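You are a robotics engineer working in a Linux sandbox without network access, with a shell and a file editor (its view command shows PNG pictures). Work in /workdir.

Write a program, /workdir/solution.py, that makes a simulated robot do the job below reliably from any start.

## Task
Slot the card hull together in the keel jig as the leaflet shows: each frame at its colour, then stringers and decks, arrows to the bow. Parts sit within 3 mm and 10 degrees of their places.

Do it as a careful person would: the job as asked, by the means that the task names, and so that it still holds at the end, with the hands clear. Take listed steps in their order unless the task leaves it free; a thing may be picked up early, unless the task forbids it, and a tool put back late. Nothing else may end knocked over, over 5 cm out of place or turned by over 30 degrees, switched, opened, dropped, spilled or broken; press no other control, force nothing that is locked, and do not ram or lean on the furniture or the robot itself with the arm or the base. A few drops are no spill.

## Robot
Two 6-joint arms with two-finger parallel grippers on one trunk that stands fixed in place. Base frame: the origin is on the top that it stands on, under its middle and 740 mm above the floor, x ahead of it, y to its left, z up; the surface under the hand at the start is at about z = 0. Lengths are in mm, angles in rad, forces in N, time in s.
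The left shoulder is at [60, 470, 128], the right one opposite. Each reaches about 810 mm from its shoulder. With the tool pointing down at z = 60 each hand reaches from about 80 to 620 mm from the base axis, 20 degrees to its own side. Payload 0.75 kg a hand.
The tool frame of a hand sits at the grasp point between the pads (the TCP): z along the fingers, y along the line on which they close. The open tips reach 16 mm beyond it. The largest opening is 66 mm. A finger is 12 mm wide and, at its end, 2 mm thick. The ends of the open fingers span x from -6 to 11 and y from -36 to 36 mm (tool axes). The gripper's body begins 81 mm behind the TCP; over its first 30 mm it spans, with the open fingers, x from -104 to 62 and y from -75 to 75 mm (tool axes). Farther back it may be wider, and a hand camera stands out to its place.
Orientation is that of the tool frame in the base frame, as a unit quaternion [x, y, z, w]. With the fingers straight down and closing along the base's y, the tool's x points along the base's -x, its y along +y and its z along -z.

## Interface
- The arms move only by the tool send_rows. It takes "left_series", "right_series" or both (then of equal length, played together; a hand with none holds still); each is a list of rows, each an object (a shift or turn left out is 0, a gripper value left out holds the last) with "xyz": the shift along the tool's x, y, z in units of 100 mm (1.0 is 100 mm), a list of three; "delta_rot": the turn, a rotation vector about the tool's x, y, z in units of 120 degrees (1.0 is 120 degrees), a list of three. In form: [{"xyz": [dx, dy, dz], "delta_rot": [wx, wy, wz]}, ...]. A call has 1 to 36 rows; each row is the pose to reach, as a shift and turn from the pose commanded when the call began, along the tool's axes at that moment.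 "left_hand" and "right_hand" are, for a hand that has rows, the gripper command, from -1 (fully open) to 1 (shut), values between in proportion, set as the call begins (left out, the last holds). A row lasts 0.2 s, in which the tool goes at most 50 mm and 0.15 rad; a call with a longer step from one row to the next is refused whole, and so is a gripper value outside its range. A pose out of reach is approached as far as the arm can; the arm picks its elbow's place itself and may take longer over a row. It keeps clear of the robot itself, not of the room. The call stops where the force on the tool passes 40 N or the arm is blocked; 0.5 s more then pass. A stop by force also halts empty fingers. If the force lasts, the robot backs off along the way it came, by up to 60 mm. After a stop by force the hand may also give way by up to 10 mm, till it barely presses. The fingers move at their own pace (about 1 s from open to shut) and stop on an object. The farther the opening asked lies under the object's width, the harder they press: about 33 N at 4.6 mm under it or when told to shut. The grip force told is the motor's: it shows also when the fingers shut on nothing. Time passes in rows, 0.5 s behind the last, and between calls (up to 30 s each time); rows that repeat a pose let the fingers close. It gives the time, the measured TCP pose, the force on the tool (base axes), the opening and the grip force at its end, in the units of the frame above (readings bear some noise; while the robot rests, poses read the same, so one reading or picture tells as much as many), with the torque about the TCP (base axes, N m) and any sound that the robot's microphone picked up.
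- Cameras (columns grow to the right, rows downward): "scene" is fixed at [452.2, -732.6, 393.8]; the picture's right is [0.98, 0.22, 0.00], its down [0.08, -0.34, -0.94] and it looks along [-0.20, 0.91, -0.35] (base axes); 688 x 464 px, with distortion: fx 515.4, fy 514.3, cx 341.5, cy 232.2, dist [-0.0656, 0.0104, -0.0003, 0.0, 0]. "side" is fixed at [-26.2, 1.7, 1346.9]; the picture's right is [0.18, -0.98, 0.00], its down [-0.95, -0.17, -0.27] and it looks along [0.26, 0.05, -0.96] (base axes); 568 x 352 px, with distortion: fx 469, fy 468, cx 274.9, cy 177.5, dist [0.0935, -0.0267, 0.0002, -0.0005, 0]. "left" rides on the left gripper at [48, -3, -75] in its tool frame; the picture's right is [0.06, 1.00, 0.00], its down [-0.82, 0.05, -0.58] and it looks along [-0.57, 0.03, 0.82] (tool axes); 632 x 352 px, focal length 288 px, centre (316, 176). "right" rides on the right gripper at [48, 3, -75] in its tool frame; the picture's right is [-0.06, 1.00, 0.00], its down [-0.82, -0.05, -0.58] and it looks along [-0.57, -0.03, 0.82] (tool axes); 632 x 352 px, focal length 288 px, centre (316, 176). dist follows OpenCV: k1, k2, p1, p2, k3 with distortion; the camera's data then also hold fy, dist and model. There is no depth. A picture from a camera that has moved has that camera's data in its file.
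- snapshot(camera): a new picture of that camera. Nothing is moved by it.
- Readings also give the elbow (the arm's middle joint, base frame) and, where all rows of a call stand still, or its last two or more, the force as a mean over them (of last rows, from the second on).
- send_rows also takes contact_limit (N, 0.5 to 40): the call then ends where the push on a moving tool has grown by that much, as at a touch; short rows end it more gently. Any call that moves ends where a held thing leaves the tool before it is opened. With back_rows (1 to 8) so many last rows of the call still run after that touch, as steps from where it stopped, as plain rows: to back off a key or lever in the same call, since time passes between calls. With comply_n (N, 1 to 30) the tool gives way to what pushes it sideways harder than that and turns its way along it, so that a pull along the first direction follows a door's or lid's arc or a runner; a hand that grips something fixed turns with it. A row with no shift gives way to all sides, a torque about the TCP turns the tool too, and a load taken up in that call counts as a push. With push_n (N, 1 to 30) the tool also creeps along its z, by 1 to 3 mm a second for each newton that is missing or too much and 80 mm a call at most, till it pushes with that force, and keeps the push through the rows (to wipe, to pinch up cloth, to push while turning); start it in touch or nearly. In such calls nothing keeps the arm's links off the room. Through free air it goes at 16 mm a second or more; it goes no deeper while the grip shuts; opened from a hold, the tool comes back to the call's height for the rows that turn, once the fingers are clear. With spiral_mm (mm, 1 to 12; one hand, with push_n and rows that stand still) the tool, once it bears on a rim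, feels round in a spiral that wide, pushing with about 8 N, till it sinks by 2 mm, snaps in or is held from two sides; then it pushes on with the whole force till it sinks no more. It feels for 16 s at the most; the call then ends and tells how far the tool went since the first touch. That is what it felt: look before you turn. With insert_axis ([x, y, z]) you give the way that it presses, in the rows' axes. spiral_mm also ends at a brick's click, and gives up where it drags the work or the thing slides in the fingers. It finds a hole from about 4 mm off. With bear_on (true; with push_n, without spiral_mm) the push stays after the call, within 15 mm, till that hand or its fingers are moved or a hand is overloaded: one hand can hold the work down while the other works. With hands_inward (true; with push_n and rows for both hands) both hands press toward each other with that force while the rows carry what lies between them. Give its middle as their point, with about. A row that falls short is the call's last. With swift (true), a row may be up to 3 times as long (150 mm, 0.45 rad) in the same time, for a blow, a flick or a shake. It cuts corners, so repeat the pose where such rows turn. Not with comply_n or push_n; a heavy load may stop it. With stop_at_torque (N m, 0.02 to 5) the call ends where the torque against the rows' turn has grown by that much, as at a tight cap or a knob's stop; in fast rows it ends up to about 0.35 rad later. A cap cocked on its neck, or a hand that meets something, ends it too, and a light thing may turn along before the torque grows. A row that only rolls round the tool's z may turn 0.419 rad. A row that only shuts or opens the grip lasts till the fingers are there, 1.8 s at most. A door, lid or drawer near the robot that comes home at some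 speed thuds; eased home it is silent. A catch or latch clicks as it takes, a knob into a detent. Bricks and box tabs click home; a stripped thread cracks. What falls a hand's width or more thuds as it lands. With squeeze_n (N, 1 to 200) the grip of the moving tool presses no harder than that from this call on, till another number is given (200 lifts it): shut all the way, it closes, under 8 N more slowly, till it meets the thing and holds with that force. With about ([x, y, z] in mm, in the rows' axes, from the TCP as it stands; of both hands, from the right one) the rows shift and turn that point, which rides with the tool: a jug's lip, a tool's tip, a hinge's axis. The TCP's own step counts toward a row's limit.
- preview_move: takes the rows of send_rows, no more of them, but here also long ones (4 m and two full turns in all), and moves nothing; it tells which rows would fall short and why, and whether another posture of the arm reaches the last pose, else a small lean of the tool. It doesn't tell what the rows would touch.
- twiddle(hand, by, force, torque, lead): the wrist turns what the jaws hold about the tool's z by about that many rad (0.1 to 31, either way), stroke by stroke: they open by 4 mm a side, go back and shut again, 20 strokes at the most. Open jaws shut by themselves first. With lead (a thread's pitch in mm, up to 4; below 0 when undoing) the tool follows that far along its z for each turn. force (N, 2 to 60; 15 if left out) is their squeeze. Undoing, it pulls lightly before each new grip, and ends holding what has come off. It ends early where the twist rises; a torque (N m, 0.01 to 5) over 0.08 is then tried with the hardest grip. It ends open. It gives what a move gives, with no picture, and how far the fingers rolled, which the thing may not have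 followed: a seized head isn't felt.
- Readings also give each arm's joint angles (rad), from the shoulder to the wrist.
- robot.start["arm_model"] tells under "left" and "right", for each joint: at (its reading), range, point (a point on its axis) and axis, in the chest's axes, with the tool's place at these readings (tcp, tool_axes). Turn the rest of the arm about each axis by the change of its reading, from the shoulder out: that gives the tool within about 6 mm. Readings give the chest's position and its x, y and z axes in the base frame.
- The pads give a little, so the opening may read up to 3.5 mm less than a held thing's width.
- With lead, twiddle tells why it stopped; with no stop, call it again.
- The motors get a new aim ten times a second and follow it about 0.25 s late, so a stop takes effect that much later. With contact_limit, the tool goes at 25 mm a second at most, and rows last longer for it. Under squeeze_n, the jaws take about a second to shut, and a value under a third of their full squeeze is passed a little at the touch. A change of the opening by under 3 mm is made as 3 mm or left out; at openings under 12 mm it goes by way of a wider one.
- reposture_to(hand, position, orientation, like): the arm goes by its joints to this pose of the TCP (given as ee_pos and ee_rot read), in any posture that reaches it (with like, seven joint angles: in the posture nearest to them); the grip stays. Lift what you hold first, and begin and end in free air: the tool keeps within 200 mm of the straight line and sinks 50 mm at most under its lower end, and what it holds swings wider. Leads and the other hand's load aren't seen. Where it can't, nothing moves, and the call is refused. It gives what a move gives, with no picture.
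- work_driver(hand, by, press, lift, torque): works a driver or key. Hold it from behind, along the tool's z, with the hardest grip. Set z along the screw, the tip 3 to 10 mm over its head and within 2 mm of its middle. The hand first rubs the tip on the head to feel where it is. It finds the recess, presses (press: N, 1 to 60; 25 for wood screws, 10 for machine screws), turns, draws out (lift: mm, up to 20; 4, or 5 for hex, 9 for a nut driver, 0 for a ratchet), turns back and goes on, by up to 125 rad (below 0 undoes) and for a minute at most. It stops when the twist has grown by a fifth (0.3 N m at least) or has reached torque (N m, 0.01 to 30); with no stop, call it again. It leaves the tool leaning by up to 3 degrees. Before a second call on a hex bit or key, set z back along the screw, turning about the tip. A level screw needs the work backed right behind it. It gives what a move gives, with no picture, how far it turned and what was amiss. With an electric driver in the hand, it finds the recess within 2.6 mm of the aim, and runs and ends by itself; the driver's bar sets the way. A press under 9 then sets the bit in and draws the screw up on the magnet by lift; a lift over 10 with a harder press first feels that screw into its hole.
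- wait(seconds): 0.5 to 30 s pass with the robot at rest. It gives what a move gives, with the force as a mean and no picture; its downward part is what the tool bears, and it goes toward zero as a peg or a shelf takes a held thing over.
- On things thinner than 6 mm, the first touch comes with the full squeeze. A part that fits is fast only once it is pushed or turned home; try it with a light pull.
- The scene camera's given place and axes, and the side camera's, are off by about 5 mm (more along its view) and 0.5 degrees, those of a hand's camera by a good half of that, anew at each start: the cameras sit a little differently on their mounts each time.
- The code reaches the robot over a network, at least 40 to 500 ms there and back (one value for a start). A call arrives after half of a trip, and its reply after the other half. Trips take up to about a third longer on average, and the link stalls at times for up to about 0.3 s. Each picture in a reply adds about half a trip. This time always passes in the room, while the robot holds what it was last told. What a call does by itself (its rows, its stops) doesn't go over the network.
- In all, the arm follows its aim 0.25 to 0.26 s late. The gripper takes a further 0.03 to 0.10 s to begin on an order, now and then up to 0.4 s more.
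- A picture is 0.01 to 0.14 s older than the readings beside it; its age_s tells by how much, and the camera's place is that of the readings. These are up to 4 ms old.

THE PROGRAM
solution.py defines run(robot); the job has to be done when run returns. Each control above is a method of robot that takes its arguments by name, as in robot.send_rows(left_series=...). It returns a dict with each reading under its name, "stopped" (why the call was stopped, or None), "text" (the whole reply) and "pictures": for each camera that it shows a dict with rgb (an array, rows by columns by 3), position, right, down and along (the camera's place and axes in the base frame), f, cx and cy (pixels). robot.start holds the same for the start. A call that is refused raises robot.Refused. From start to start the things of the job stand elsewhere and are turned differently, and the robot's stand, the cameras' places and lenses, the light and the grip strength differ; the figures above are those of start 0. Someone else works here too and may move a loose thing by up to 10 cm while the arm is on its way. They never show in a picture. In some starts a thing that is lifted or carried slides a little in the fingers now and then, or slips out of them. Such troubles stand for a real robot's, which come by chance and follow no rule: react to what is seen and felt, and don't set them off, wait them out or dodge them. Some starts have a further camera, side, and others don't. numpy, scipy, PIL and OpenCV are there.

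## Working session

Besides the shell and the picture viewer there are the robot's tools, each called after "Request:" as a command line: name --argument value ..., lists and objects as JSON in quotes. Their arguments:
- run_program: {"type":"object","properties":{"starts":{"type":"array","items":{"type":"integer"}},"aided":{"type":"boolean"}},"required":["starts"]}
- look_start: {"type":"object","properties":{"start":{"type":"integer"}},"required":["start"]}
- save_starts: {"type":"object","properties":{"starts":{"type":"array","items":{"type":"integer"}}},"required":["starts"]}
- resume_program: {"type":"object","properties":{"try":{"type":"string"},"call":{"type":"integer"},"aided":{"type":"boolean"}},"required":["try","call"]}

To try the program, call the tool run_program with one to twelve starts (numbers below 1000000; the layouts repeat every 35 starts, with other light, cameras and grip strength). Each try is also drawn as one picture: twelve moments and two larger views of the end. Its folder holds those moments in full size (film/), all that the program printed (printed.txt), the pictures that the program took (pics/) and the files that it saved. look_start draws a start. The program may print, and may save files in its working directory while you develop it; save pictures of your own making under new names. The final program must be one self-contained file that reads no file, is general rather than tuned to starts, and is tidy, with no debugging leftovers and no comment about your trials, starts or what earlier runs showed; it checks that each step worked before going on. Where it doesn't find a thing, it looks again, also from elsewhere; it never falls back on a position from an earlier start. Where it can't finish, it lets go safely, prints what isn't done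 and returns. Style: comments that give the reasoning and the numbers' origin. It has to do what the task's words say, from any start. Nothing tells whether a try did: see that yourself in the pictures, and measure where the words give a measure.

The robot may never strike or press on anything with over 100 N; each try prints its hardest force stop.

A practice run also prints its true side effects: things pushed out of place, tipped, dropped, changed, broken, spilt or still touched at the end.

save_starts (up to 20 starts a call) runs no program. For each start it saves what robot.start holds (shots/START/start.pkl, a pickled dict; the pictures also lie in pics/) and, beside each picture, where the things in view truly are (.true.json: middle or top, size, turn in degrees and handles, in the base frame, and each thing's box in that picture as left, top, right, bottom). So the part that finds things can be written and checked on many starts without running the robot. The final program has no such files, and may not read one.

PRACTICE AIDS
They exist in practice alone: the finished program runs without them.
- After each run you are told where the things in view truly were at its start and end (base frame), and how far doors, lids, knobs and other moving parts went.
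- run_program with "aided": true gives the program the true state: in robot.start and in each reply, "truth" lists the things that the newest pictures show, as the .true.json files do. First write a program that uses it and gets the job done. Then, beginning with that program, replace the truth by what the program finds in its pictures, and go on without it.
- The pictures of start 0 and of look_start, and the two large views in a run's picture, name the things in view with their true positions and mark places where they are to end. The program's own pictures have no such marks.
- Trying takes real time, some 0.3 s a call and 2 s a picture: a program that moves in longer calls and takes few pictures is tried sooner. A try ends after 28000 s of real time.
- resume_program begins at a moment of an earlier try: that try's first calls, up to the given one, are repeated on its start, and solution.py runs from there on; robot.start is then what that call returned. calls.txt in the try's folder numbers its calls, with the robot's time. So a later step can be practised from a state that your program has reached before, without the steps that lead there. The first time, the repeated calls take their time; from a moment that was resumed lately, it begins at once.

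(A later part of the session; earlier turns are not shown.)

```bash
cd /workdir && cat src/e_hand.py src/f_room.py
```

```text
# ---------------------------------------------------------------- the arms

JOINTS = [0, 1, 3, 4, 5, 6]  # the third of the seven readings is no joint
WRIST = 200.0                # from the wrist's axes to the TCP
WANDER = spread(1.5, 0.4)    # what the joints' zero errors leave unexplained of a hand's pose


class Chain:
    """An arm's joints, from the robot's own description of them."""

    def __init__(self, model, chest):
        self.zero, self.limits = np.array(model['at'])[JOINTS], np.array(model['range'])[JOINTS]
        self.points, axes = carry(chest, np.array(model['point'])[JOINTS]), np.array(model['axis'])[JOINTS] @ chest[:3, :3].T
        self.axes = axes / norm(axes, axis=1, keepdims=True)
        self.tool = chest @ pose(from_quaternion(quaternion(np.array(model['tool_axes']).T)), model['tcp'])

    def forward(self, q):
        """The tool's pose, and the joints' places and axes."""
        m, places, axes = np.eye(4), [], []
        for point, axis, angle in zip(self.points, self.axes, q - self.zero):
            places.append(m[:3, :3] @ point + m[:3, 3])
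            axes.append(m[:3, :3] @ axis)
            r = rotation(axis * angle)
            m = m @ pose(r, point - r @ point)
        return m @ self.tool, np.array(places), np.array(axes)

    def inverse(self, goal, q):
        """The joints for a pose, on from those given; None if it is out of reach."""
        for _ in range(25):
            now, places, axes = self.forward(q)
            miss = difference(now, goal)
            if norm(miss[:3]) < 0.02 and norm(miss[3:]) < 1e-4:
                return q
            step = solve(np.vstack([np.cross(axes, now[:3, 3] - places).T, axes.T]) + 1e-9 * np.eye(6), miss)
            q = q + step * min(1, 0.5 / np.abs(step).max())
            if q[2] < self.limits[2, 0]:
                break
        return None

    def reach(self, goal):
        """The joints for a pose, with the elbow up and the wrist unwound; None if it is out of reach."""
        q, wrist = self.zero.copy(), carry(goal, (0, 0, -WRIST)) - self.points[0]
        now = self.tool[:3, 3] - self.points[0]
        q[0] += np.arctan2(np.cross(now, wrist) @ self.axes[0], now[:2] @ wrist[:2])
        tool, _, axes = self.forward(q)
        q[5] += np.radians(heading(goal @ inv(tool))) * np.sign(axes[5, 2])
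        q = self.inverse(goal, q)
        return None if q is None else (q + np.pi) % (2 * np.pi) - np.pi

    def play(self, q):
        """The middle and the half-width of the band in which friction holds each joint off its command.

        Measured by moving the joints to and fro. The shoulder's band grows with the lever it carries.
        """
        tool, places, axes = self.forward(q)
        lever = -np.cross(axes[1], tool[:3, 3] - places[1])[2]
        return (np.array([0, 0.053 * (lever - 70), 7.3, 0, 0, 0]) / 1000,
                np.array([2.3, 6 + 0.028 * lever, 8.5, 3.1, 4.4, 2.8]) / 1000)

    def room(self, q):
        """How far the nearest joint is from its stop, the wrist from being straight, or the elbow nearly so."""
        return min(np.min(q - self.limits[:, 0]), np.min(self.limits[:, 1] - q), q[4] - 0.15, (q[2] - 0.15) / 2)


def mount_from_fingers(picture, mount, opening):
    """The camera's pose in the tool frame, from the outline of the open fingers against the bench."""
    lines = [np.linspace(a, b, 4 + int(norm(np.subtract(a, b)) / 2.5)) + (0, opening / 2, 0) for a, b in FINGER_EDGES]
    lines += [line[::-1] * (1, -1, 1) for line in lines]

    def outline(camera):
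        pixels = [picture.pixels(carry(inv(camera), line)) for line in lines]
        runs = [(u[-1] - u[0]) / norm(u[-1] - u[0]) for u in pixels]
        normals = [np.tile((-run[1], run[0]), (len(u), 1)) for run, u in zip(runs, pixels)]
        return carry(inv(camera), np.vstack(lines)), np.vstack(pixels), np.vstack(normals)

    # First a grid of shifts, four times as wide as the mounts scatter: it gets brighter across the outline.
    light = cv2.GaussianBlur(np.log(picture.smooth.max(2) + 15), (0, 0), 1.5)
    slope = np.dstack([cv2.Sobel(light, -1, 1, 0), cv2.Sobel(light, -1, 0, 1)]) / 8
    points, _, normals = outline(mount)
    shifts = np.array(list(itertools.product(np.linspace(-8, 8, 23), np.linspace(-8, 8, 23), np.linspace(-14, 14, 21))))
    marks = np.tanh(np.sum(sample(slope, picture.pixels(points - shifts[:, None])) * normals, 2) / 0.08).mean(1)
    error = np.r_[shifts[marks.argmax()], 0, 0, 0]
    known = np.diag(spread((2, 2, 4), 0.2) ** -2)
    for width in (3, 2, 1.5, 1, 0.8, 0.8):
        points, pixels, normals = outline(mount @ nudge(error))
        miss, firm = match(*picture.steps(pixels, normals, np.tile((2.0, 0, 0), (len(pixels), 1)), 5), width)
        rows = -picture.slopes(points, normals)
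        error += solve(rows.T * firm @ rows + known, rows.T @ (firm * miss) - known @ error)
    return mount @ nudge(error), firm.mean()


class Hand:
    """One arm: where it truly is, by its readings and the filter, and what it was last told."""

    def __init__(self, world, name, start):
        self.world, self.name, self.side = world, name, 1 if name == 'left' else -1
        chest = pose(from_quaternion(quaternion(np.array(start['chest axes']).T)), start['chest position'])
        self.chain = Chain(start['arm_model'][name], chest)
        self.zeros = world.reserve(np.full(6, 0.04))  # they turn the tool by the task's 2 to 6 degrees
        self.wander = world.reserve(WANDER)
        self.fingers, self.gripper = [finger_shape(side) for side in (-1, 1)], gripper_shape()
        self.sent = self.seen_at = self.cache = None
        self.lag = np.zeros(6)  # what the joints trail by, beyond what play() expects
        self.take(start)
        self.mount = self.told_mount = inv(self.read) @ Picture(start['pictures'][name]).read

    def take(self, reply):
        self.read = pose(from_quaternion(reply[self.name + '_ee_rot']), reply[self.name + '_ee_pos'])
        self.opening = reply[self.name + '_opening']
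        # The joint readings come in steps of 1.5 mrad; the pose is read more finely.
        coarse = np.array(reply[self.name + '_joint angles'])[JOINTS]
        fine = self.chain.inverse(self.read, coarse)
        self.q = coarse if fine is None else fine

    def take_picture(self, picture):
        """The joints creep after a move, so the picture's own pose is newer than the last readings."""
        self.read = picture.read @ inv(self.told_mount)
        fine = self.chain.inverse(self.read, self.q)
        self.q = self.q if fine is None else fine

    def age(self):
        """Lets the filter know how far the arm has moved since it last took part in a picture."""
        if self.seen_at is not None:
            gone = difference(self.seen_at, self.read)
            gone = np.hypot(norm(gone[:3]), 150 * norm(gone[3:]))
            self.world.forget(self.wander, WANDER, min(0.995, np.exp(-0.5 * (gone / 120) ** 2)))
        self.seen_at = self.read

    def locate(self):
        """The tool's pose on the bench, and its slopes."""
        x = self.world.x
        key = np.r_[self.q, x[self.world.index], x[self.zeros], x[self.wander], len(x)].tobytes()
        if self.cache is None or self.cache[0] != key:
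            base, slopes = self.world.base()
            tool, places, axes = self.chain.forward(self.q + x[self.zeros])
            tool = base @ tool @ nudge(x[self.wander])
            slopes[:, self.zeros] = adjoint(base) @ np.vstack([np.cross(places, axes).T, axes.T])
            slopes[:, self.wander] = adjoint(tool)
            self.cache = key, tool, slopes
        return self.cache[1], self.cache[2].copy()

    @property
    def tool(self):
        return self.locate()[0]

    def camera(self):
        tool, slopes = self.locate()
        return tool @ self.mount, slopes

    def joints(self, tool, near=None):
        """What the joints must read for the tool to be truly there on the bench; None if they can't."""
        x = self.world.x
        goal = inv(self.world.base()[0]) @ tool @ inv(nudge(x[self.wander]))
        q = self.chain.reach(goal) if near is None else self.chain.inverse(goal, near + x[self.zeros])
        return None if q is None else q - x[self.zeros]

    def commands(self, path):
        """The poses to command so that the joints, trailing as they do, pass through those of the path.

        A joint that is to move is led by the edge of its band. One that is to stay gets the middle.
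        """
        poses, way = [], np.zeros(6)
        for before, q in zip([self.q] + path, path):
            way = np.clip(way + (q - before) / 0.001, -1, 1)
            middle, half = self.chain.play(q)
            poses.append(self.chain.forward(q - middle - self.lag + way * half)[0])
        return poses, np.abs(way) == 1

    def screens(self, whole):
        fingers = [(shape, self.tool @ shift(y=side * self.opening / 2)) for shape, side in zip(self.fingers, (-1, 1))]
        return fingers + [(self.gripper, self.tool)] * whole


# ---------------------------------------------------------------- room to move

# Balls (x, y, z, radius) that hold the fingers, the body with its camera and bracket, and the wrist.
BALLS = np.array([(0, 0, -25, 45), (0, 42, -100, 42), (0, -42, -100, 42), (-70, 0, -105, 45), (45, 0, -90, 35),
                  (0, 0, -150, 45), (0, 0, -WRIST, 45)], float)
CORNERS = np.array(list(itertools.product((-104, 62), (-75, 0, 75), (-81,))), float)  # of the body, as in the task
HULL_TOP = 74.0  # the keel's tabs in the jig
KNOB_TOP = 85.0  # the knobs of the seated decks: nothing on the bench is higher


def between(a, b, step=22.0, rounds=0):
    """Poses from a (left out) straight to b; rounds adds whole turns about the vertical."""
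    yaw = heading(b @ inv(a)) + 360 * rounds
    lean = rotation_vector((turn(z=-yaw) @ b @ inv(a))[:3, :3])
    count = int(np.ceil(max(norm(b[:3, 3] - a[:3, 3]) / step, np.hypot(np.radians(yaw), norm(lean)) / 0.1, 1)))
    return [pose(turn(z=yaw * t)[:3, :3] @ rotation(lean * t) @ a[:3, :3], a[:3, 3] + (b - a)[:3, 3] * t)
            for t in np.arange(1, count + 1) / count]


def raised(m, by):
    return shift(z=by) @ m


def rocked(tool, x, y, roll):
    """The tool turned about its wrist and rolled about itself, in degrees: the big joints stay."""
    wrist = carry(tool, (0, 0, -WRIST))
    return shift(*wrist) @ turn(x, y) @ shift(*-wrist) @ tool @ turn(z=roll)


def balls(hand, tool, q):
    """The whole arm as balls on the bench."""
    _, shoulder, elbow = carry(hand.world.base()[0], hand.chain.forward(q)[1][:3])
    links = np.vstack([np.linspace(shoulder, elbow, 5), np.linspace(elbow, carry(tool, (0, 0, -WRIST)), 6)[1:-1]])
    return np.vstack([np.c_[carry(tool, BALLS[:, :3]), BALLS[:, 3]], np.c_[links, np.full(len(links), 45)]])


def balls_of(part, place):
    """A part as a row of balls along its y."""
    low, high = part.shape.corners.min(0), part.shape.corners.max(0)
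    middles = np.linspace(low, high, 9) * (0, 1, 0) + (low + high) / 2 * (1, 0, 1)
    return np.c_[carry(place, middles), np.full(9, np.hypot(*(high - low)[::2]) / 2)]


def apart(a, b):
    return np.min(norm(a[:, None, :3] - b[:, :3], axis=2) - a[:, None, 3] - b[:, 3])


def clearance(hand, tool, q, others=()):
    """The least gap from an arm to the bench's things, the leaflet, the mast, its own foot and other balls."""
    own, base = balls(hand, tool, q), hand.world.base()[0]
    corners = carry(tool, CORNERS)
    over_works = (np.abs(corners[:, :2] - (0, 5)) < (165, 235)).all(1)
    # The leaflet stands from x = 160 and leans back by 30 degrees; it is 400 wide.
    leaflet = np.maximum((own[:, :3] - (160, 0, 0)) @ (-0.866, 0, 0.5), np.abs(own[:, 1]) - 200) - own[:, 3]
    gaps = [np.min(corners[:, 2] - np.where(over_works, HULL_TOP, 20)) + 10, leaflet.min() + 10]
    # The robot's own guard, asked by previews, keeps the body's two wings 30 farther off the foot than the rest.
    foot = np.where((BALLS[:, 1] != 0) & (own[:len(BALLS), 2] < 200), 85, 55)
    for axis, radius in ((base[:2, 3], 25), (carry(base, hand.chain.points[0])[:2], foot)):
        gaps.append(np.min(norm(own[:len(BALLS), :2] - axis, axis=1) - BALLS[:, 3] - radius))
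    return min(gaps + [apart(own, other) for other in others])


def ease(hand, tools, others=()):
    """How well an arm can take all these poses: 1 is ample, 0 not at all."""
    room = air = 1.0
    for tool in tools:
        q = hand.joints(tool)
        if q is None:
            return 0.0
        # 0.36 rad to the stops and 55 mm of air are all that is of use; a fifth or so is the least.
        room = min(room, hand.chain.room(q) / 0.3 - 0.2)
        air = min(air, (clearance(hand, tool, q, others) - 15) / 40)
        if min(room, air) <= 0:
            return 0.0
    return np.sqrt(room * air)


def trace(hand, tools, q):
    """The joints along some poses, on from q; None if the arm can't follow them."""
    path = []
    for tool in tools:
        q = hand.joints(tool, q)
        if q is None or hand.chain.room(q) < 0:
            return None
        path.append(q)
    return path


def route(hand, goal, others):
    """A joint path at height to the goal: straight if that is clear, else by a point on the arm's own side."""
    start, end = hand.tool, hand.joints(goal)
    if end is None:
        return None
    need = min(15, clearance(hand, start, hand.q, others) - 3, clearance(hand, goal, end, others) - 3)
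    height = max(start[2, 3], goal[2, 3])
    stops = [carry(hand.world.base()[0], (x, y * hand.side, height + z))
             for z in (0, 60) for x, y in ((260, 180), (320, 260), (240, 80), (300, 380))]
    for stop, rounds in itertools.product([None] + stops, (0, 1, -1)):
        tools = between(start, goal, rounds=rounds)
        if stop is not None:
            half = pose(tools[len(tools) // 2][:3, :3], stop)
            tools = between(start, half) + between(half, goal)
        path = trace(hand, tools, hand.q)
        if path and all(clearance(hand, tool, q, others) >= need for tool, q in zip(tools, path)):
            return path
    return None


def grip(point, facing, lean):
    """The tool with its tips at a point, its camera looking along facing and its fingers leaning that way."""
    axes = (turn(z=facing) @ turn(y=-lean))[:3, :3] @ DOWN
    return pose(axes, point - axes @ TIP)


def gaze(hand, point, facing, distance, height):
    """The tool with its camera at that distance and height from a point, which shows over the fingers."""
    lean = np.degrees(np.arctan2(distance, height)) - 28  # the camera looks 35 degrees off the fingers
    axes = grip(np.zeros(3), facing, lean)[:3, :3]
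    return pose(axes, point + carry(turn(z=facing), (-distance, 0, height)) - axes @ hand.mount[:3, 3])
```

```bash
cd /workdir && cat src/g_rig.py src/i_parts.py
```

```text
# ---------------------------------------------------------------- the robot

class Trouble(Exception):
    """A step didn't work."""


class Rig:
    """The robot's calls, with the world kept up to date."""

    def __init__(self, robot):
        self.robot, self.world = robot, World()
        self.hands = self.world.hands = [Hand(self.world, name, robot.start) for name in ('left', 'right')]

    def other(self, hand):
        return self.hands[hand is self.hands[0]]

    def rest_of(self, hand):
        """The other arm and its load, as something to keep clear of."""
        other = self.other(hand)
        return [balls(other, other.tool, other.q)] + [balls_of(p, p.place) for p in self.world.parts if p.holder is other]

    def call(self, control, **arguments):
        try:
            reply = getattr(self.robot, control)(**arguments)
        except self.robot.Refused as refusal:
            raise Trouble(f'the robot refused a call: {refusal}') from refusal
        for hand in self.hands:
            hand.take(reply)
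        return reply

    def anchor(self, hand):
        """Rows count from the commanded pose, which isn't read. This sets it without moving the hand."""
        aim = hand.commands([hand.q])[0][0]
        try:
            self.call('reposture_to', hand=hand.name, position=aim[:3, 3].tolist(),
                      orientation=quaternion(aim[:3, :3]).tolist(), like=np.insert(hand.q, 2, 0).tolist())
        except Trouble:
            aim = hand.read
        hand.sent = aim

    def follow(self, hand, path, opening=None, squeeze=200, step=35.0, free=True):
        """Takes the joints along a path. free tells that the hand touches nothing on the way.

        A joint that turns back has its command jump across its band. Done in one row, that would make it
        overshoot by up to 7 mm, so the jump is spread over rows that are little longer than the path's.
        """
        if hand.sent is None:
            self.anchor(hand)
        aims, led = hand.commands(path)
        aims = [m for a, b in zip([hand.sent] + aims, aims) for m in between(a, b, 1.3 * step)]
        jaws = {} if opening is None else {hand.name + '_hand': float(np.clip(1 - opening / 33, -1, 1)), 'squeeze_n': squeeze}
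        for first in range(0, len(aims), 36):
            steps = [inv(hand.sent) @ aim for aim in aims[first:first + 36]]
            rows = [dict(xyz=(m[:3, 3] / 100).tolist(), delta_rot=(np.degrees(rotation_vector(m[:3, :3])) / 120).tolist())
                    for m in steps]
            reply = self.call('send_rows', **{hand.name + '_series': rows}, **jaws)
            if reply['stopped'] or 'out of reach' in reply['text']:
                hand.sent = None
                raise Trouble(f'the {hand.name} arm stopped: {reply["stopped"] or "out of reach"}')
            hand.sent = hand.sent @ steps[-1]
        if free:  # each call has a scatter of its own, so only a fifth of a miss is put down to the joints
            hand.lag += 0.2 * led * np.clip(hand.q - path[-1], -0.01, 0.01)

    def go(self, hand, *goals, step=22.0, **how):
        """Moves straight from goal to goal."""
        tools = [m for a, b in zip((hand.tool,) + goals, goals) for m in between(a, b, step)]
        path = trace(hand, tools, hand.q)
        if path is None:
            raise Trouble(f'the {hand.name} arm does not reach')
        self.follow(hand, path + path[-1:], step=step, **how)

    def travel(self, hand, goal, **how):
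        path = route(hand, goal, self.rest_of(hand))
        if path is None:
            raise Trouble(f'the {hand.name} arm finds no way')
        self.follow(hand, path + path[-1:], **how)

    def jaws(self, hand, opening, squeeze=200):
        """Opens or shuts the fingers, which take up to 1.4 s, while the arm stays."""
        self.follow(hand, [hand.q] * 6, opening, squeeze, free=False)

    def view(self, hand):
        picture = Picture(self.robot.snapshot(camera=hand.name)['pictures'][hand.name])
        hand.take_picture(picture)
        for each in self.hands:
            each.age()
        return picture, hand

    def look(self, hand):
        """Takes a picture with a hand's camera into the filter."""
        view = self.view(hand)
        if not self.world.see([view]):
            raise Trouble(f'the {hand.name} camera does not make out the bench')
        return view

    def take_stand(self, hand, stands, others=()):
        """Takes an empty hand to the first of some poses that suits the arm and is clear of the others."""
        others = self.rest_of(hand) + list(others)
        for least, tool in itertools.product((0.6, 0.2), stands):
            if tool[2, 3] > KNOB_TOP + 28 and ease(hand, [tool], others) > least:
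                if path := route(hand, tool, self.rest_of(hand)):
                    return self.follow(hand, path, 66)
        raise Trouble(f'the {hand.name} arm finds no place to look from')

    def stand_by(self, hand, point, facings, others=()):
        """Has a hand watch a point from the side, from as near as may be to one of the facings."""
        views = sorted(itertools.product(facings, (0, 20, -20, 40, -40), (190, 230, 280, 340, 420), (120, 170)),
                       key=lambda view: abs(view[1]) / 90 + view[2] / 300 + view[3] / 600)
        self.take_stand(hand, [gaze(hand, point, facing + off, *rest) for facing, off, *rest in views], others)

    def overlook(self, hand, point, height, facings=range(-180, 180, 45)):
        """Has a hand look down on a point. It turns as little as it can."""
        now = heading(hand.tool @ pose(DOWN))
        stands = [gaze(hand, point, facing, height * slant, height) for slant in (0.35, 0.7, 0, 1.1)
                  for facing in sorted(facings, key=lambda facing: abs((facing - now + 180) % 360 - 180))]
        if min(apart(balls(hand, stands[0], hand.q), other) for other in self.rest_of(hand)) < 60:
            self.withdraw(self.other(hand))
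        self.take_stand(hand, stands)

    def withdraw(self, hand):
        """Takes an empty hand up and to its own side."""
        point = carry(self.world.base()[0], (260, 300 * hand.side, 200))
        self.take_stand(hand, [grip(point, facing * hand.side, 0) for facing in (-45, 0, -90)])


# ---------------------------------------------------------------- the parts

SNUG = spread((0.3, 0.3, 0.1), (1, 1, 1))  # how a part stands in its slot in the rack
LOOSE = spread((4, 4, 0.3), (0.2, 0.2, 3))  # how well spot() tells the pose of a part that lies free


class Part(Body):
    """A part with what the hands must know of it.

    seat     its place in the keel's axes
    entry    the height over the seat at which it first meets something
    throats  the heights at which a mouth ends in its slot: there it can catch
    keys     the points that have to be in line for it to go in
    widths   what the fingers hold, by the axis along which they close
    grips    the tool's poses in its axes, each with a merit from 0 to 1
    facings  the directions from which the other hand best watches it go in
    """
    squeeze = 200         # the most that the fingers may press, in N: no limit on card held by its faces
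    sways = (2, 3, 4, 4)  # how far it is rocked where it catches, try by try

    def __init__(self, world, name, shape, seat, entry, throats, keys, widths, grips, facings):
        super().__init__(world, name, shape)
        self.seat, self.entry, self.throats, self.keys = seat, entry, throats, np.array(keys, float)
        self.widths, self.grips, self.facings = widths, grips, facings
        self.across = min(widths)  # the axis along which it is held
        self.hint = None           # where it was last made out, while its place isn't known
        self.source = None         # where it was last taken from
        self.shelf = None          # where it is to be laid down for the other arm
        world.parts.append(self)

    @property
    def hand(self):
        return self.holder if isinstance(self.holder, Hand) else None

    @property
    def width(self):
        return self.widths[self.across]

    def lose(self):
        self.hint, self.anchor, self.holder = self.place, None, None

    def pass_to(self, holder, doubt):
        """Leaves it where it is, but has it go with another holder from now on."""
        place, self.holder = self.place, holder
        self.put(inv(holder.locate()[0]) @ place if holder else place, doubt)

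    def sliding(self, slack):
        """The doubt of a part between the pads: they keep it square, but in their plane it can slide."""
        square = np.arange(3) == self.across
        return spread(np.where(square, 0.3, slack), np.where(square, slack, 0.5))

    def spun(self, yaw):
        """The turn about the vertical between its keys, in its own axes."""
        middle = shift(*self.keys.mean(0))
        return middle @ turn(z=yaw) @ inv(middle)


class Deck(Part):
    """A deck is taken by its knob, across the keel: then the camera sees one of its slots."""
    # That squeezes it in its own plane, where it bears some 20 N but buckles under the full 33.
    squeeze = 14
    # The tabs have no lead across the keel, and a deck that rubs on them drags the hull along in the
    # jig's play. So a fresh start does more than rocking, and that has to be wide.
    sways = (0, 0, 0, 5, 0, 0, 6)

    def __init__(self, world, name):
        _, _, slots, y = DECKS[name]
        knob, leans = np.mean(slots), range(-30, 31, 10)
        super().__init__(world, name + ' deck', deck_shape(name), shift(0, y, 52), 8, [8], [(0, s, 0) for s in slots],
                         {0: 24, 1: 18}, grips([(0, knob, 8.5)], (90, -90), leans, 0), (90, -90))
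        # Close to an arm's foot the gripper may only have room the other way round.
        self.spare_grips = [(grasp, merit - 0.5) for grasp, merit in grips([(0, knob, 8.5)], (0, 180), leans, 0)]


def grips(points, facings, leans, best_lean):
    return [(grip(np.array(point, float), facing, lean), 1 - abs(lean - best_lean) / 100 - abs(point[1]) / 400)
            for point in points for facing in facings for lean in leans]


def kit(world):
    """The parts in the leaflet's order."""
    # Keel and stringers are taken between two slots; the keel low down, so that it can't swing.
    parts = [Part(world, 'keel', keel_shape(), np.eye(4), 18, [13.5], [(0, -205, 0), (0, 174, 0)], {0: 4},
                  grips([(0, y, 32) for y in (-86, -44, -2, 40, 82, 124)], (90, -90), range(0, 31, 10), 0), (45, -45))]
    # A frame is taken 10 deep and beside its middle, where the tips don't meet the keel and its tabs.
    for colour, y in STATIONS.items():
        parts.append(Part(world, colour + ' frame', frame_shape(colour), shift(0, y, 2), 50, [42, 22],
                          [(0, 0, 0), (0, 0, 24)], {1: 4}, grips([(-13, 0, 40)], (0,), range(15, 36, 5), 20), (90, -90)))
    for name, x in (('far', 22), ('near', -22)):
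        parts.append(Part(world, name + ' stringer', stringer_shape(), shift(x, -44, 36), 16, [12],
                          [(0, -140, 0), (0, 140, 0)], {0: 4},
                          grips([(0, y, 8) for y in (-42, 0, 42)], (90, -90), range(0, 31, 10), 0), (45, -45)))
    return parts + [Deck(world, name) for name in DECKS]
```

```bash
cd /workdir && cat src/j_job.py
```

```text
# ---------------------------------------------------------------- the job

# Points to look down on, in the base frame, that between them show all of the table that the arms reach.
SURVEY = [(x, y * side) for side in (1, -1) for x, y in ((370, 330), (140, 260), (170, 60), (330, 480), (480, 200))]
SHELF = 22.0  # the tops of the rack's cheeks: both arms reach them, and nothing else lies there


def gap(part, goal):
    """How far the part's key points are beside those of a goal, and how far over them."""
    miss = carry(part.place, part.keys) - carry(goal, part.keys)
    return norm(miss[:, :2], axis=1).max(), miss[:, 2].max()


def on_table(points):
    """Which points lie where a part of this kit can be: another kit has the table from y = -420 on."""
    return (np.abs(points[:, :2] - (-100, 100)) < (380, 530)).all(1)


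class Job(Rig):
    def __init__(self, robot):
        super().__init__(robot)
        self.parts, self.barred = kit(self.world), []  # barred: the grasps that an arm did not get to
        self.keel, self.frames, self.stringers, self.decks = self.parts[0], self.parts[1:10], self.parts[10:12], self.parts[12:]

    def seat(self, part, height=0.0):
        """Where a part belongs, or its way there at some height.

        The keel comes in from the bow, where its raked stem has room: the stern stop leaves it only 0.6.
        """
        if part is self.keel:
            return shift(0, np.clip(height / 4, 0, 4), height) @ KEEL_SEAT
        return raised(self.keel.place @ part.seat, height)

    def seated(self, part):
        """The task allows 3 mm. The slots see to that sideways, once a part is all the way down."""
        if part.anchor is None or self.keel.anchor is None:
            return False
        beside, over = gap(part, self.seat(part))
        return beside < 3 and over < 1.8

    def ceiling(self):
        """The height for the lowest point of what is carried. The arms keep it to about 7."""
        return 15 + (KNOB_TOP if self.decks[0].holder is self.keel else HULL_TOP)

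    def carried(self, place, grasp):
        """The tool that holds a part by a grasp straight over a place, at the height for carrying."""
        return raised(place @ grasp, self.ceiling() - place[2, 3])

    def nearest(self, point):
        return self.hands[bool(carry(inv(self.world.base()[0]), point)[1] < 0)]

    # ------------------------------------------------------------ finding things

    def begin(self):
        """Finds the cameras' mounts, the bench, and what stands in the rack and the rests."""
        world, pictures = self.world, {name: Picture(data) for name, data in self.robot.start['pictures'].items()}
        for hand in self.hands:
            hand.mount = mount_from_fingers(pictures[hand.name], hand.mount, hand.opening)[0]
        self.keel.put(KEEL_REST, spread((0.3, 3, 0.1), (0.1, 1, 0.1)))
        shapes = [frame.shape for frame in self.frames]
        for frame, slot in zip(self.frames, RACK_SLOTS):  # as yet they only hide what is behind them
            frame.shape = Shape().screen(frame_shape('blue').corners).done()
            frame.put(slot, SNUG)
        views = [(pictures[hand.name], hand) for hand in self.hands]
        for view in [(pictures['scene'], FixedCamera(world, pictures['scene']))] + views:
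            world.see([view], far=True)
        for frame, shape in zip(self.frames, shapes):
            frame.shape, frame.anchor = shape, None
        colours = rack_colours(world, views)
        for colour, frame in zip(FRAMES, self.frames):
            frame.put(RACK_SLOTS[colours.index(colour)], SNUG)
        for stringer, rest in zip(self.stringers, STRINGER_RESTS):
            stringer.rest = rest[2, 3]
            stringer.put(rest, spread((0.3, 5, 0.1), (0.1, 1, 0.1)))

    def make_out(self, view, part, within=on_table):
        """Seeks a loose part in a picture: its colour tells where, its outline and its arrow which way round."""
        found, score = spot(self.world, *view, part, within)
        if score < 0.15:
            return False
        guesses = [(found @ spin, LOOSE) for spin in [part.spun(yaw) for yaw in (0, 180, 90, -90)] + [turn(z=180)]]
        # A deck taken for another, or the wrong way round, has up to half of its edges borne out.
        if self.world.seek([view], part, guesses, least=0.6, enough=1):
            self.heed_arrow([view], part)
            return True
        part.hint = found if score > 0.45 else part.hint
        return False

    def heed_arrow(self, views, part):
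        """Turns a deck's model round if its arrow shows at the other end, and tells if it did.

        The middle deck's outline is the same both ways to within 1 mm.
        """
        if part not in self.decks:
            return False
        ahead, behind = ([c for view in views if (c := arrow_contrast(self.world, view, part, yaw)) is not None]
                         for yaw in (0, 180))
        if max(behind, default=0) < max(0.3, 2 * max(ahead, default=0)):
            return False
        part.put(part.own() @ part.spun(180), spread(0.5, 0.5))
        return True

    def inspect(self, part):
        """Looks closely where a part was last made out, and takes its pose if it is there or near by."""
        for height in (220, 300, 220):
            if part.anchor is not None:
                part.lose()
            middle = part.hint[:3, 3]
            hand = self.nearest(middle)
            self.overlook(hand, middle, height)
            # Someone may have moved it by 100 mm; a deck's own half-length comes on top.
            found = self.make_out(self.look(hand), part, lambda points: on_table(points) & (norm(points - middle, axis=1) < 170))
            if found and height == 220 and norm(part.place[:2, 3] - middle[:2]) < 50:
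                return True
        if part.anchor is None:
            part.hint = None
        return found

    def locate(self, part):
        """Finds a loose part: where it was last made out, else all over the table, from two heights."""
        if part.anchor is not None:
            part.lose()
        base, last = self.world.base()[0], part.hint
        points = [carry(base, (x, y, 0)) for x, y in SURVEY]
        if last is not None:
            if self.inspect(part):
                return
            points.sort(key=lambda point: norm(point - last[:3, 3]))
        for height, point in itertools.product((340, 260), points):
            hand = self.nearest(point)
            self.overlook(hand, point, height)
            view = self.look(hand)
            for each in self.parts:
                if each.anchor is None and (each is part or each in self.decks):
                    self.make_out(view, each)
            if (part.anchor is not None or part.hint is not None) and self.inspect(part):
                return
        raise Trouble(f'the {part.name} is nowhere to be seen')

    def watch(self, hand, part):
        """Finds a held part with both cameras at once. It may have slid in the fingers at any time."""
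        guesses = [(part.own(), part.sliding(slack)) for slack in (2, 4, 8, 8)]
        if not self.seek_at_hull(hand, part, guesses, carry(inv(part.own()), TIP)):
            raise Trouble(f'the cameras do not make out the {part.name} in the hand')

    def seek_at_hull(self, hand, part, guesses, about=(0, 0, 0)):
        """Finds a part, and the hull with it: that rolls by a degree or two in the jig, and its parts in it."""
        views = [self.view(self.other(hand)), self.view(hand)]
        if part is self.keel:
            return self.world.seek(views, part, guesses, about)
        self.keel.loosen(spread((0.1, 0.2, 0.03), (0.01, 0.5, 0.02)))
        for rider in self.parts:
            if rider.holder is self.keel:
                rider.loosen(spread(0.05, 0.2))
        found = self.world.seek(views, part, guesses, about, also=[self.keel])
        if found and part.hand is None:
            self.heed_arrow(views, part)
        return found

    # ------------------------------------------------------------ planning

    def plan(self, part, places, spare_grips=()):
        """The hand and the grasp that best suit all the places, and how well; 0 if none does."""
        options = []
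        for hand, (grasp, merit) in itertools.product(self.hands, [*part.grips, *spare_grips]):
            room = ease(hand, [tool for place in places for tool in (place @ grasp, self.carried(place, grasp))])
            for place, (arm, tool) in itertools.product(places, self.barred):
                if arm is hand and norm(difference(tool, place @ grasp) / spread(20, 15)) < 1:
                    room = 0.0
            options.append((room + merit if room > 0.2 else 0.0, hand, grasp))
        return max(options, key=lambda option: option[0])

    def clear_the_way(self, hand, part, grasp, places, anyway=False):
        """Has the other hand watch the last of some places, from where it is clear of this hand's work there."""
        other, taken = self.other(hand), []
        for place in places:
            for tool in (place @ grasp, self.carried(place, grasp)):
                q = hand.joints(tool)
                taken += [balls(hand, tool, hand.q if q is None else q), balls_of(part, tool @ inv(grasp))]
        if anyway or clearance(other, other.tool, other.q, taken) < 30:
            self.stand_by(other, places[-1][:3, 3] + (0, 0, 30), part.facings, taken)

    # ------------------------------------------------------------ handling

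    def bring(self, hand, part, goal, **how):
        self.go(hand, goal @ inv(part.own()), **how)

    def confirm(self, hand, part, slack):
        """Makes sure with the hand's own camera that a part is still where it was."""
        guesses = [(part.own(), spread((by, by, 0.3), (0.5, 0.5, by / 3))) for by in (slack, 3 * slack)]
        views = [self.view(hand)]
        if not self.world.seek(views, part, guesses):
            part.lose()
            raise Trouble(f'the {part.name} is not where it was')
        if self.heed_arrow(views, part):
            raise Trouble(f'the {part.name} lies the other way round')

    def reach_down(self, hand, part, grasp, height, **how):
        try:
            self.go(hand, raised(part.place @ grasp, height), **how)
        except Trouble:
            self.barred.append((hand, part.place @ grasp))
            raise

    def pick(self, hand, part, grasp):
        part.across = int(np.abs(grasp[:3, 1]).argmax())
        self.travel(hand, raised(part.place @ grasp, self.ceiling() - carry(part.place @ grasp, TIP)[2]), opening=66)
        self.confirm(hand, part, 3)
        self.reach_down(hand, part, grasp, 25, step=12, opening=part.width + 18)
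        self.confirm(hand, part, 1)
        self.reach_down(hand, part, grasp, 0, step=8)
        self.look(hand)
        if self.world.support(part, unseen=1.0) < 0.25:
            part.lose()
            raise Trouble(f'the {part.name} is not between the fingers')
        for _ in range(3):
            miss = inv(part.place @ grasp) @ hand.tool
            if abs(miss[1, 3]) < 1.2 and norm(miss[:3, 3]) < 2:
                break
            self.reach_down(hand, part, grasp, 0, step=4)
        part.source, held = part.place, inv(hand.tool) @ part.place
        self.jaws(hand, 0, part.squeeze)
        if not self.holds(hand, part):
            part.lose()
            raise Trouble(f'the fingers did not close on the {part.name}')
        # The pads set the part square between them; in their plane it stays as it was.
        normal = held[:3, part.across] * np.sign(held[1, part.across])
        held = shift(*TIP) @ pose(rotation(np.cross(normal, (0, 1, 0)))) @ shift(*-TIP) @ held
        held[1, 3] -= carry(held @ grasp, TIP)[1]
        part.holder = hand
        part.put(held, part.sliding(0.5), carry(inv(held), TIP))
        self.go(hand, raised(hand.tool, 25), step=8, free=False)
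        self.rise(hand)

    @staticmethod
    def holds(hand, part):
        """The pads give, so the opening reads about 1.3 under the width; empty fingers read 0."""
        return -3 < hand.opening - part.width < 2

    def rise(self, hand):
        """Takes a hand straight up till it and its load are over all that is on the bench."""
        lowest = min([carry(hand.tool, TIP)[2] - 10] + [carry(part.place, part.shape.corners)[:, 2].min()
                                                        for part in self.parts if part.holder is hand])
        if lowest < self.ceiling() - 5:
            self.go(hand, raised(hand.tool, self.ceiling() - lowest), step=14)

    def feel_in(self, hand, part, height, sway):
        """Takes a caught part off its edge and brings it down again with the wrist rocking by some mm."""
        caught = gap(part, self.seat(part))[1]
        reach = np.degrees(sway / 240)  # the part is 240 from the wrist
        goals = [self.seat(part, caught + 2) @ inv(part.own())]
        for k in range(28):
            # It bears on with 4 mm at most. Three rates that don't divide each other visit all offsets.
            goal = self.seat(part, max(height, caught + max(1 - k / 2, -4))) @ inv(part.own())
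            x, y, roll = reach * min(1, (k + 4) / 18) * np.sin(np.multiply((0.55, 0.8, 1.3), k))
            goals.append(rocked(goal, x, y, roll))
        self.go(hand, *goals, goal, free=False)

    def lower(self, hand, part, height, sway, aim):
        """Takes a held part down the line of its seat, and tells if it got to that height over it."""
        for caught in (False, True) if sway else (False,):
            if caught:
                self.feel_in(hand, part, height, sway)
            self.bring(hand, part, aim @ self.seat(part, height), step=4, free=False)
            # In free air the arm ends within 2 of its goal.
            if gap(part, self.seat(part))[1] < max(height + 3.5, 1.8):
                return True
        return False

    def set_in(self, hand, part):
        over, aim = part.entry + 5, np.eye(4)
        for sway in part.sways:
            self.bring(hand, part, self.seat(part, over), step=6, free=False)
            self.watch(hand, part)
            if gap(part, self.seat(part, over))[0] > 1.5:
                self.bring(hand, part, self.seat(part, over), step=4)
            # The arm gives 1 mm to 2 N. So no step ends more than 7 beyond a throat, nor 2 beyond the seat.
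            for height in [throat - 7 for throat in part.throats] + [-2]:
                if not self.lower(hand, part, height, sway, aim):
                    break
            self.watch(hand, part)
            if self.seated(part):
                return
            if not sway:  # about half of a miss comes again on the same way down
                miss = np.mean(carry(part.place, part.keys) - carry(self.seat(part), part.keys), 0)
                aim = shift(*np.clip(aim[:2, 3] - miss[:2] / 2, -1.2, 1.2))
        raise Trouble(f'the {part.name} does not go in')

    def let_go(self, hand, part, onto=None):
        part.pass_to(onto, spread(1, 1.5))
        self.jaws(hand, part.width + 12)
        self.go(hand, raised(hand.tool, 15), step=8)
        self.rise(hand)
        if not self.seek_at_hull(hand, part, [(part.own(), spread(slack, slack)) for slack in (1, 3)]):
            raise Trouble(f'the {part.name} is not where it was let go')

    def take(self, part):
        """Picks a part up for its seat. If no one arm can do both, it is first bound for the emptied rack."""
        if part.anchor is None or (part in self.decks and part.holder is None):
            self.locate(part)
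        part.shelf, (merit, hand, grasp) = None, self.plan(part, [part.place, self.seat(part)])
        if not merit and part in self.decks:
            level = carry(self.world.base()[0], (350, 0, 0))[1]
            shelves = [shift(0, y, SHELF) @ turn(z=yaw) for y in (level, level + 40, level - 40) if abs(y) < 130
                       for yaw in (0, 180, 90, -90)]
            plans = [(shelf, self.plan(part, [part.place, shelf], part.spare_grips),
                      self.plan(part, [shelf, self.seat(part)])) for shelf in shelves]
            part.shelf, (merit, hand, grasp), onward = max(plans, key=lambda plan: min(plan[1][0], plan[2][0]))
            merit = min(merit, onward[0])
        if not merit:
            raise Trouble(f'no arm reaches the {part.name} and its place')
        self.clear_the_way(hand, part, grasp, [part.place, self.bound_for(part)])
        self.pick(hand, part, grasp)

    def bound_for(self, part):
        return self.seat(part) if part.shelf is None else part.shelf

    def fit_in(self, part):
        """Takes a part from wherever it is to its seat, or as far as the shelf."""
        if part.hand is None:
            self.take(part)
        hand, grasp, goal = part.hand, inv(part.own()), self.bound_for(part)
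        self.travel(hand, self.carried(goal, grasp))
        self.clear_the_way(hand, part, grasp, [goal], anyway=True)
        self.watch(hand, part)
        if part.shelf is None:
            self.set_in(hand, part)
            self.let_go(hand, part, None if part is self.keel else self.keel)
        else:
            self.bring(hand, part, raised(goal, 8), step=12)
            self.bring(hand, part, raised(goal, -1.5), step=3, free=False)
            part.rest = SHELF
            self.let_go(hand, part)

    def recover(self, part):
        """Notes if the part is lost, and takes the hands up."""
        if part.hand and not self.holds(part.hand, part):
            part.lose()
        for hand in self.hands:
            if part.holder is not hand and hand.opening < part.width + 8:
                self.jaws(hand, part.width + 12)
            self.rise(hand)

    def put_back(self, part):
        """Sets a part that is still held down where it was taken from."""
        hand = part.hand
        self.travel(hand, self.carried(part.source, inv(part.own())))
        self.bring(hand, part, raised(part.source, 25), step=12)
        self.bring(hand, part, part.source, step=4, free=False)
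        part.pass_to(None, spread(1, 1.5))
        self.jaws(hand, part.width + 12)

    def build(self):
        self.begin()
        for part in self.parts:
            for attempt in itertools.count():
                if part.hand is None and self.seated(part):
                    break
                if attempt == 8:
                    raise Trouble(f'the {part.name} cannot be put in its place')
                try:
                    self.fit_in(part)
                except Trouble as trouble:
                    print(f'Trying again: {trouble}.')
                    attempt_to(self.recover, part)

    def finish(self):
        """Empties and clears the hands, whatever came before, and tells how the job stands."""
        for part in self.parts:
            if part.hand:
                attempt_to(self.put_back, part)
        for step, hand in itertools.product((self.rise, self.withdraw), self.hands):
            attempt_to(step, hand)
        missing = [part.name for part in self.parts if part.hand or not self.seated(part)]
        print(f'Not in place: {", ".join(missing)}.' if missing else 'The hull is built.')


def attempt_to(step, *arguments):
    try:
        step(*arguments)
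    except Trouble as trouble:
        print(f'Not done: {trouble}.')


def run(robot):
    job = Job(robot)
    attempt_to(job.build)
    job.finish()
```

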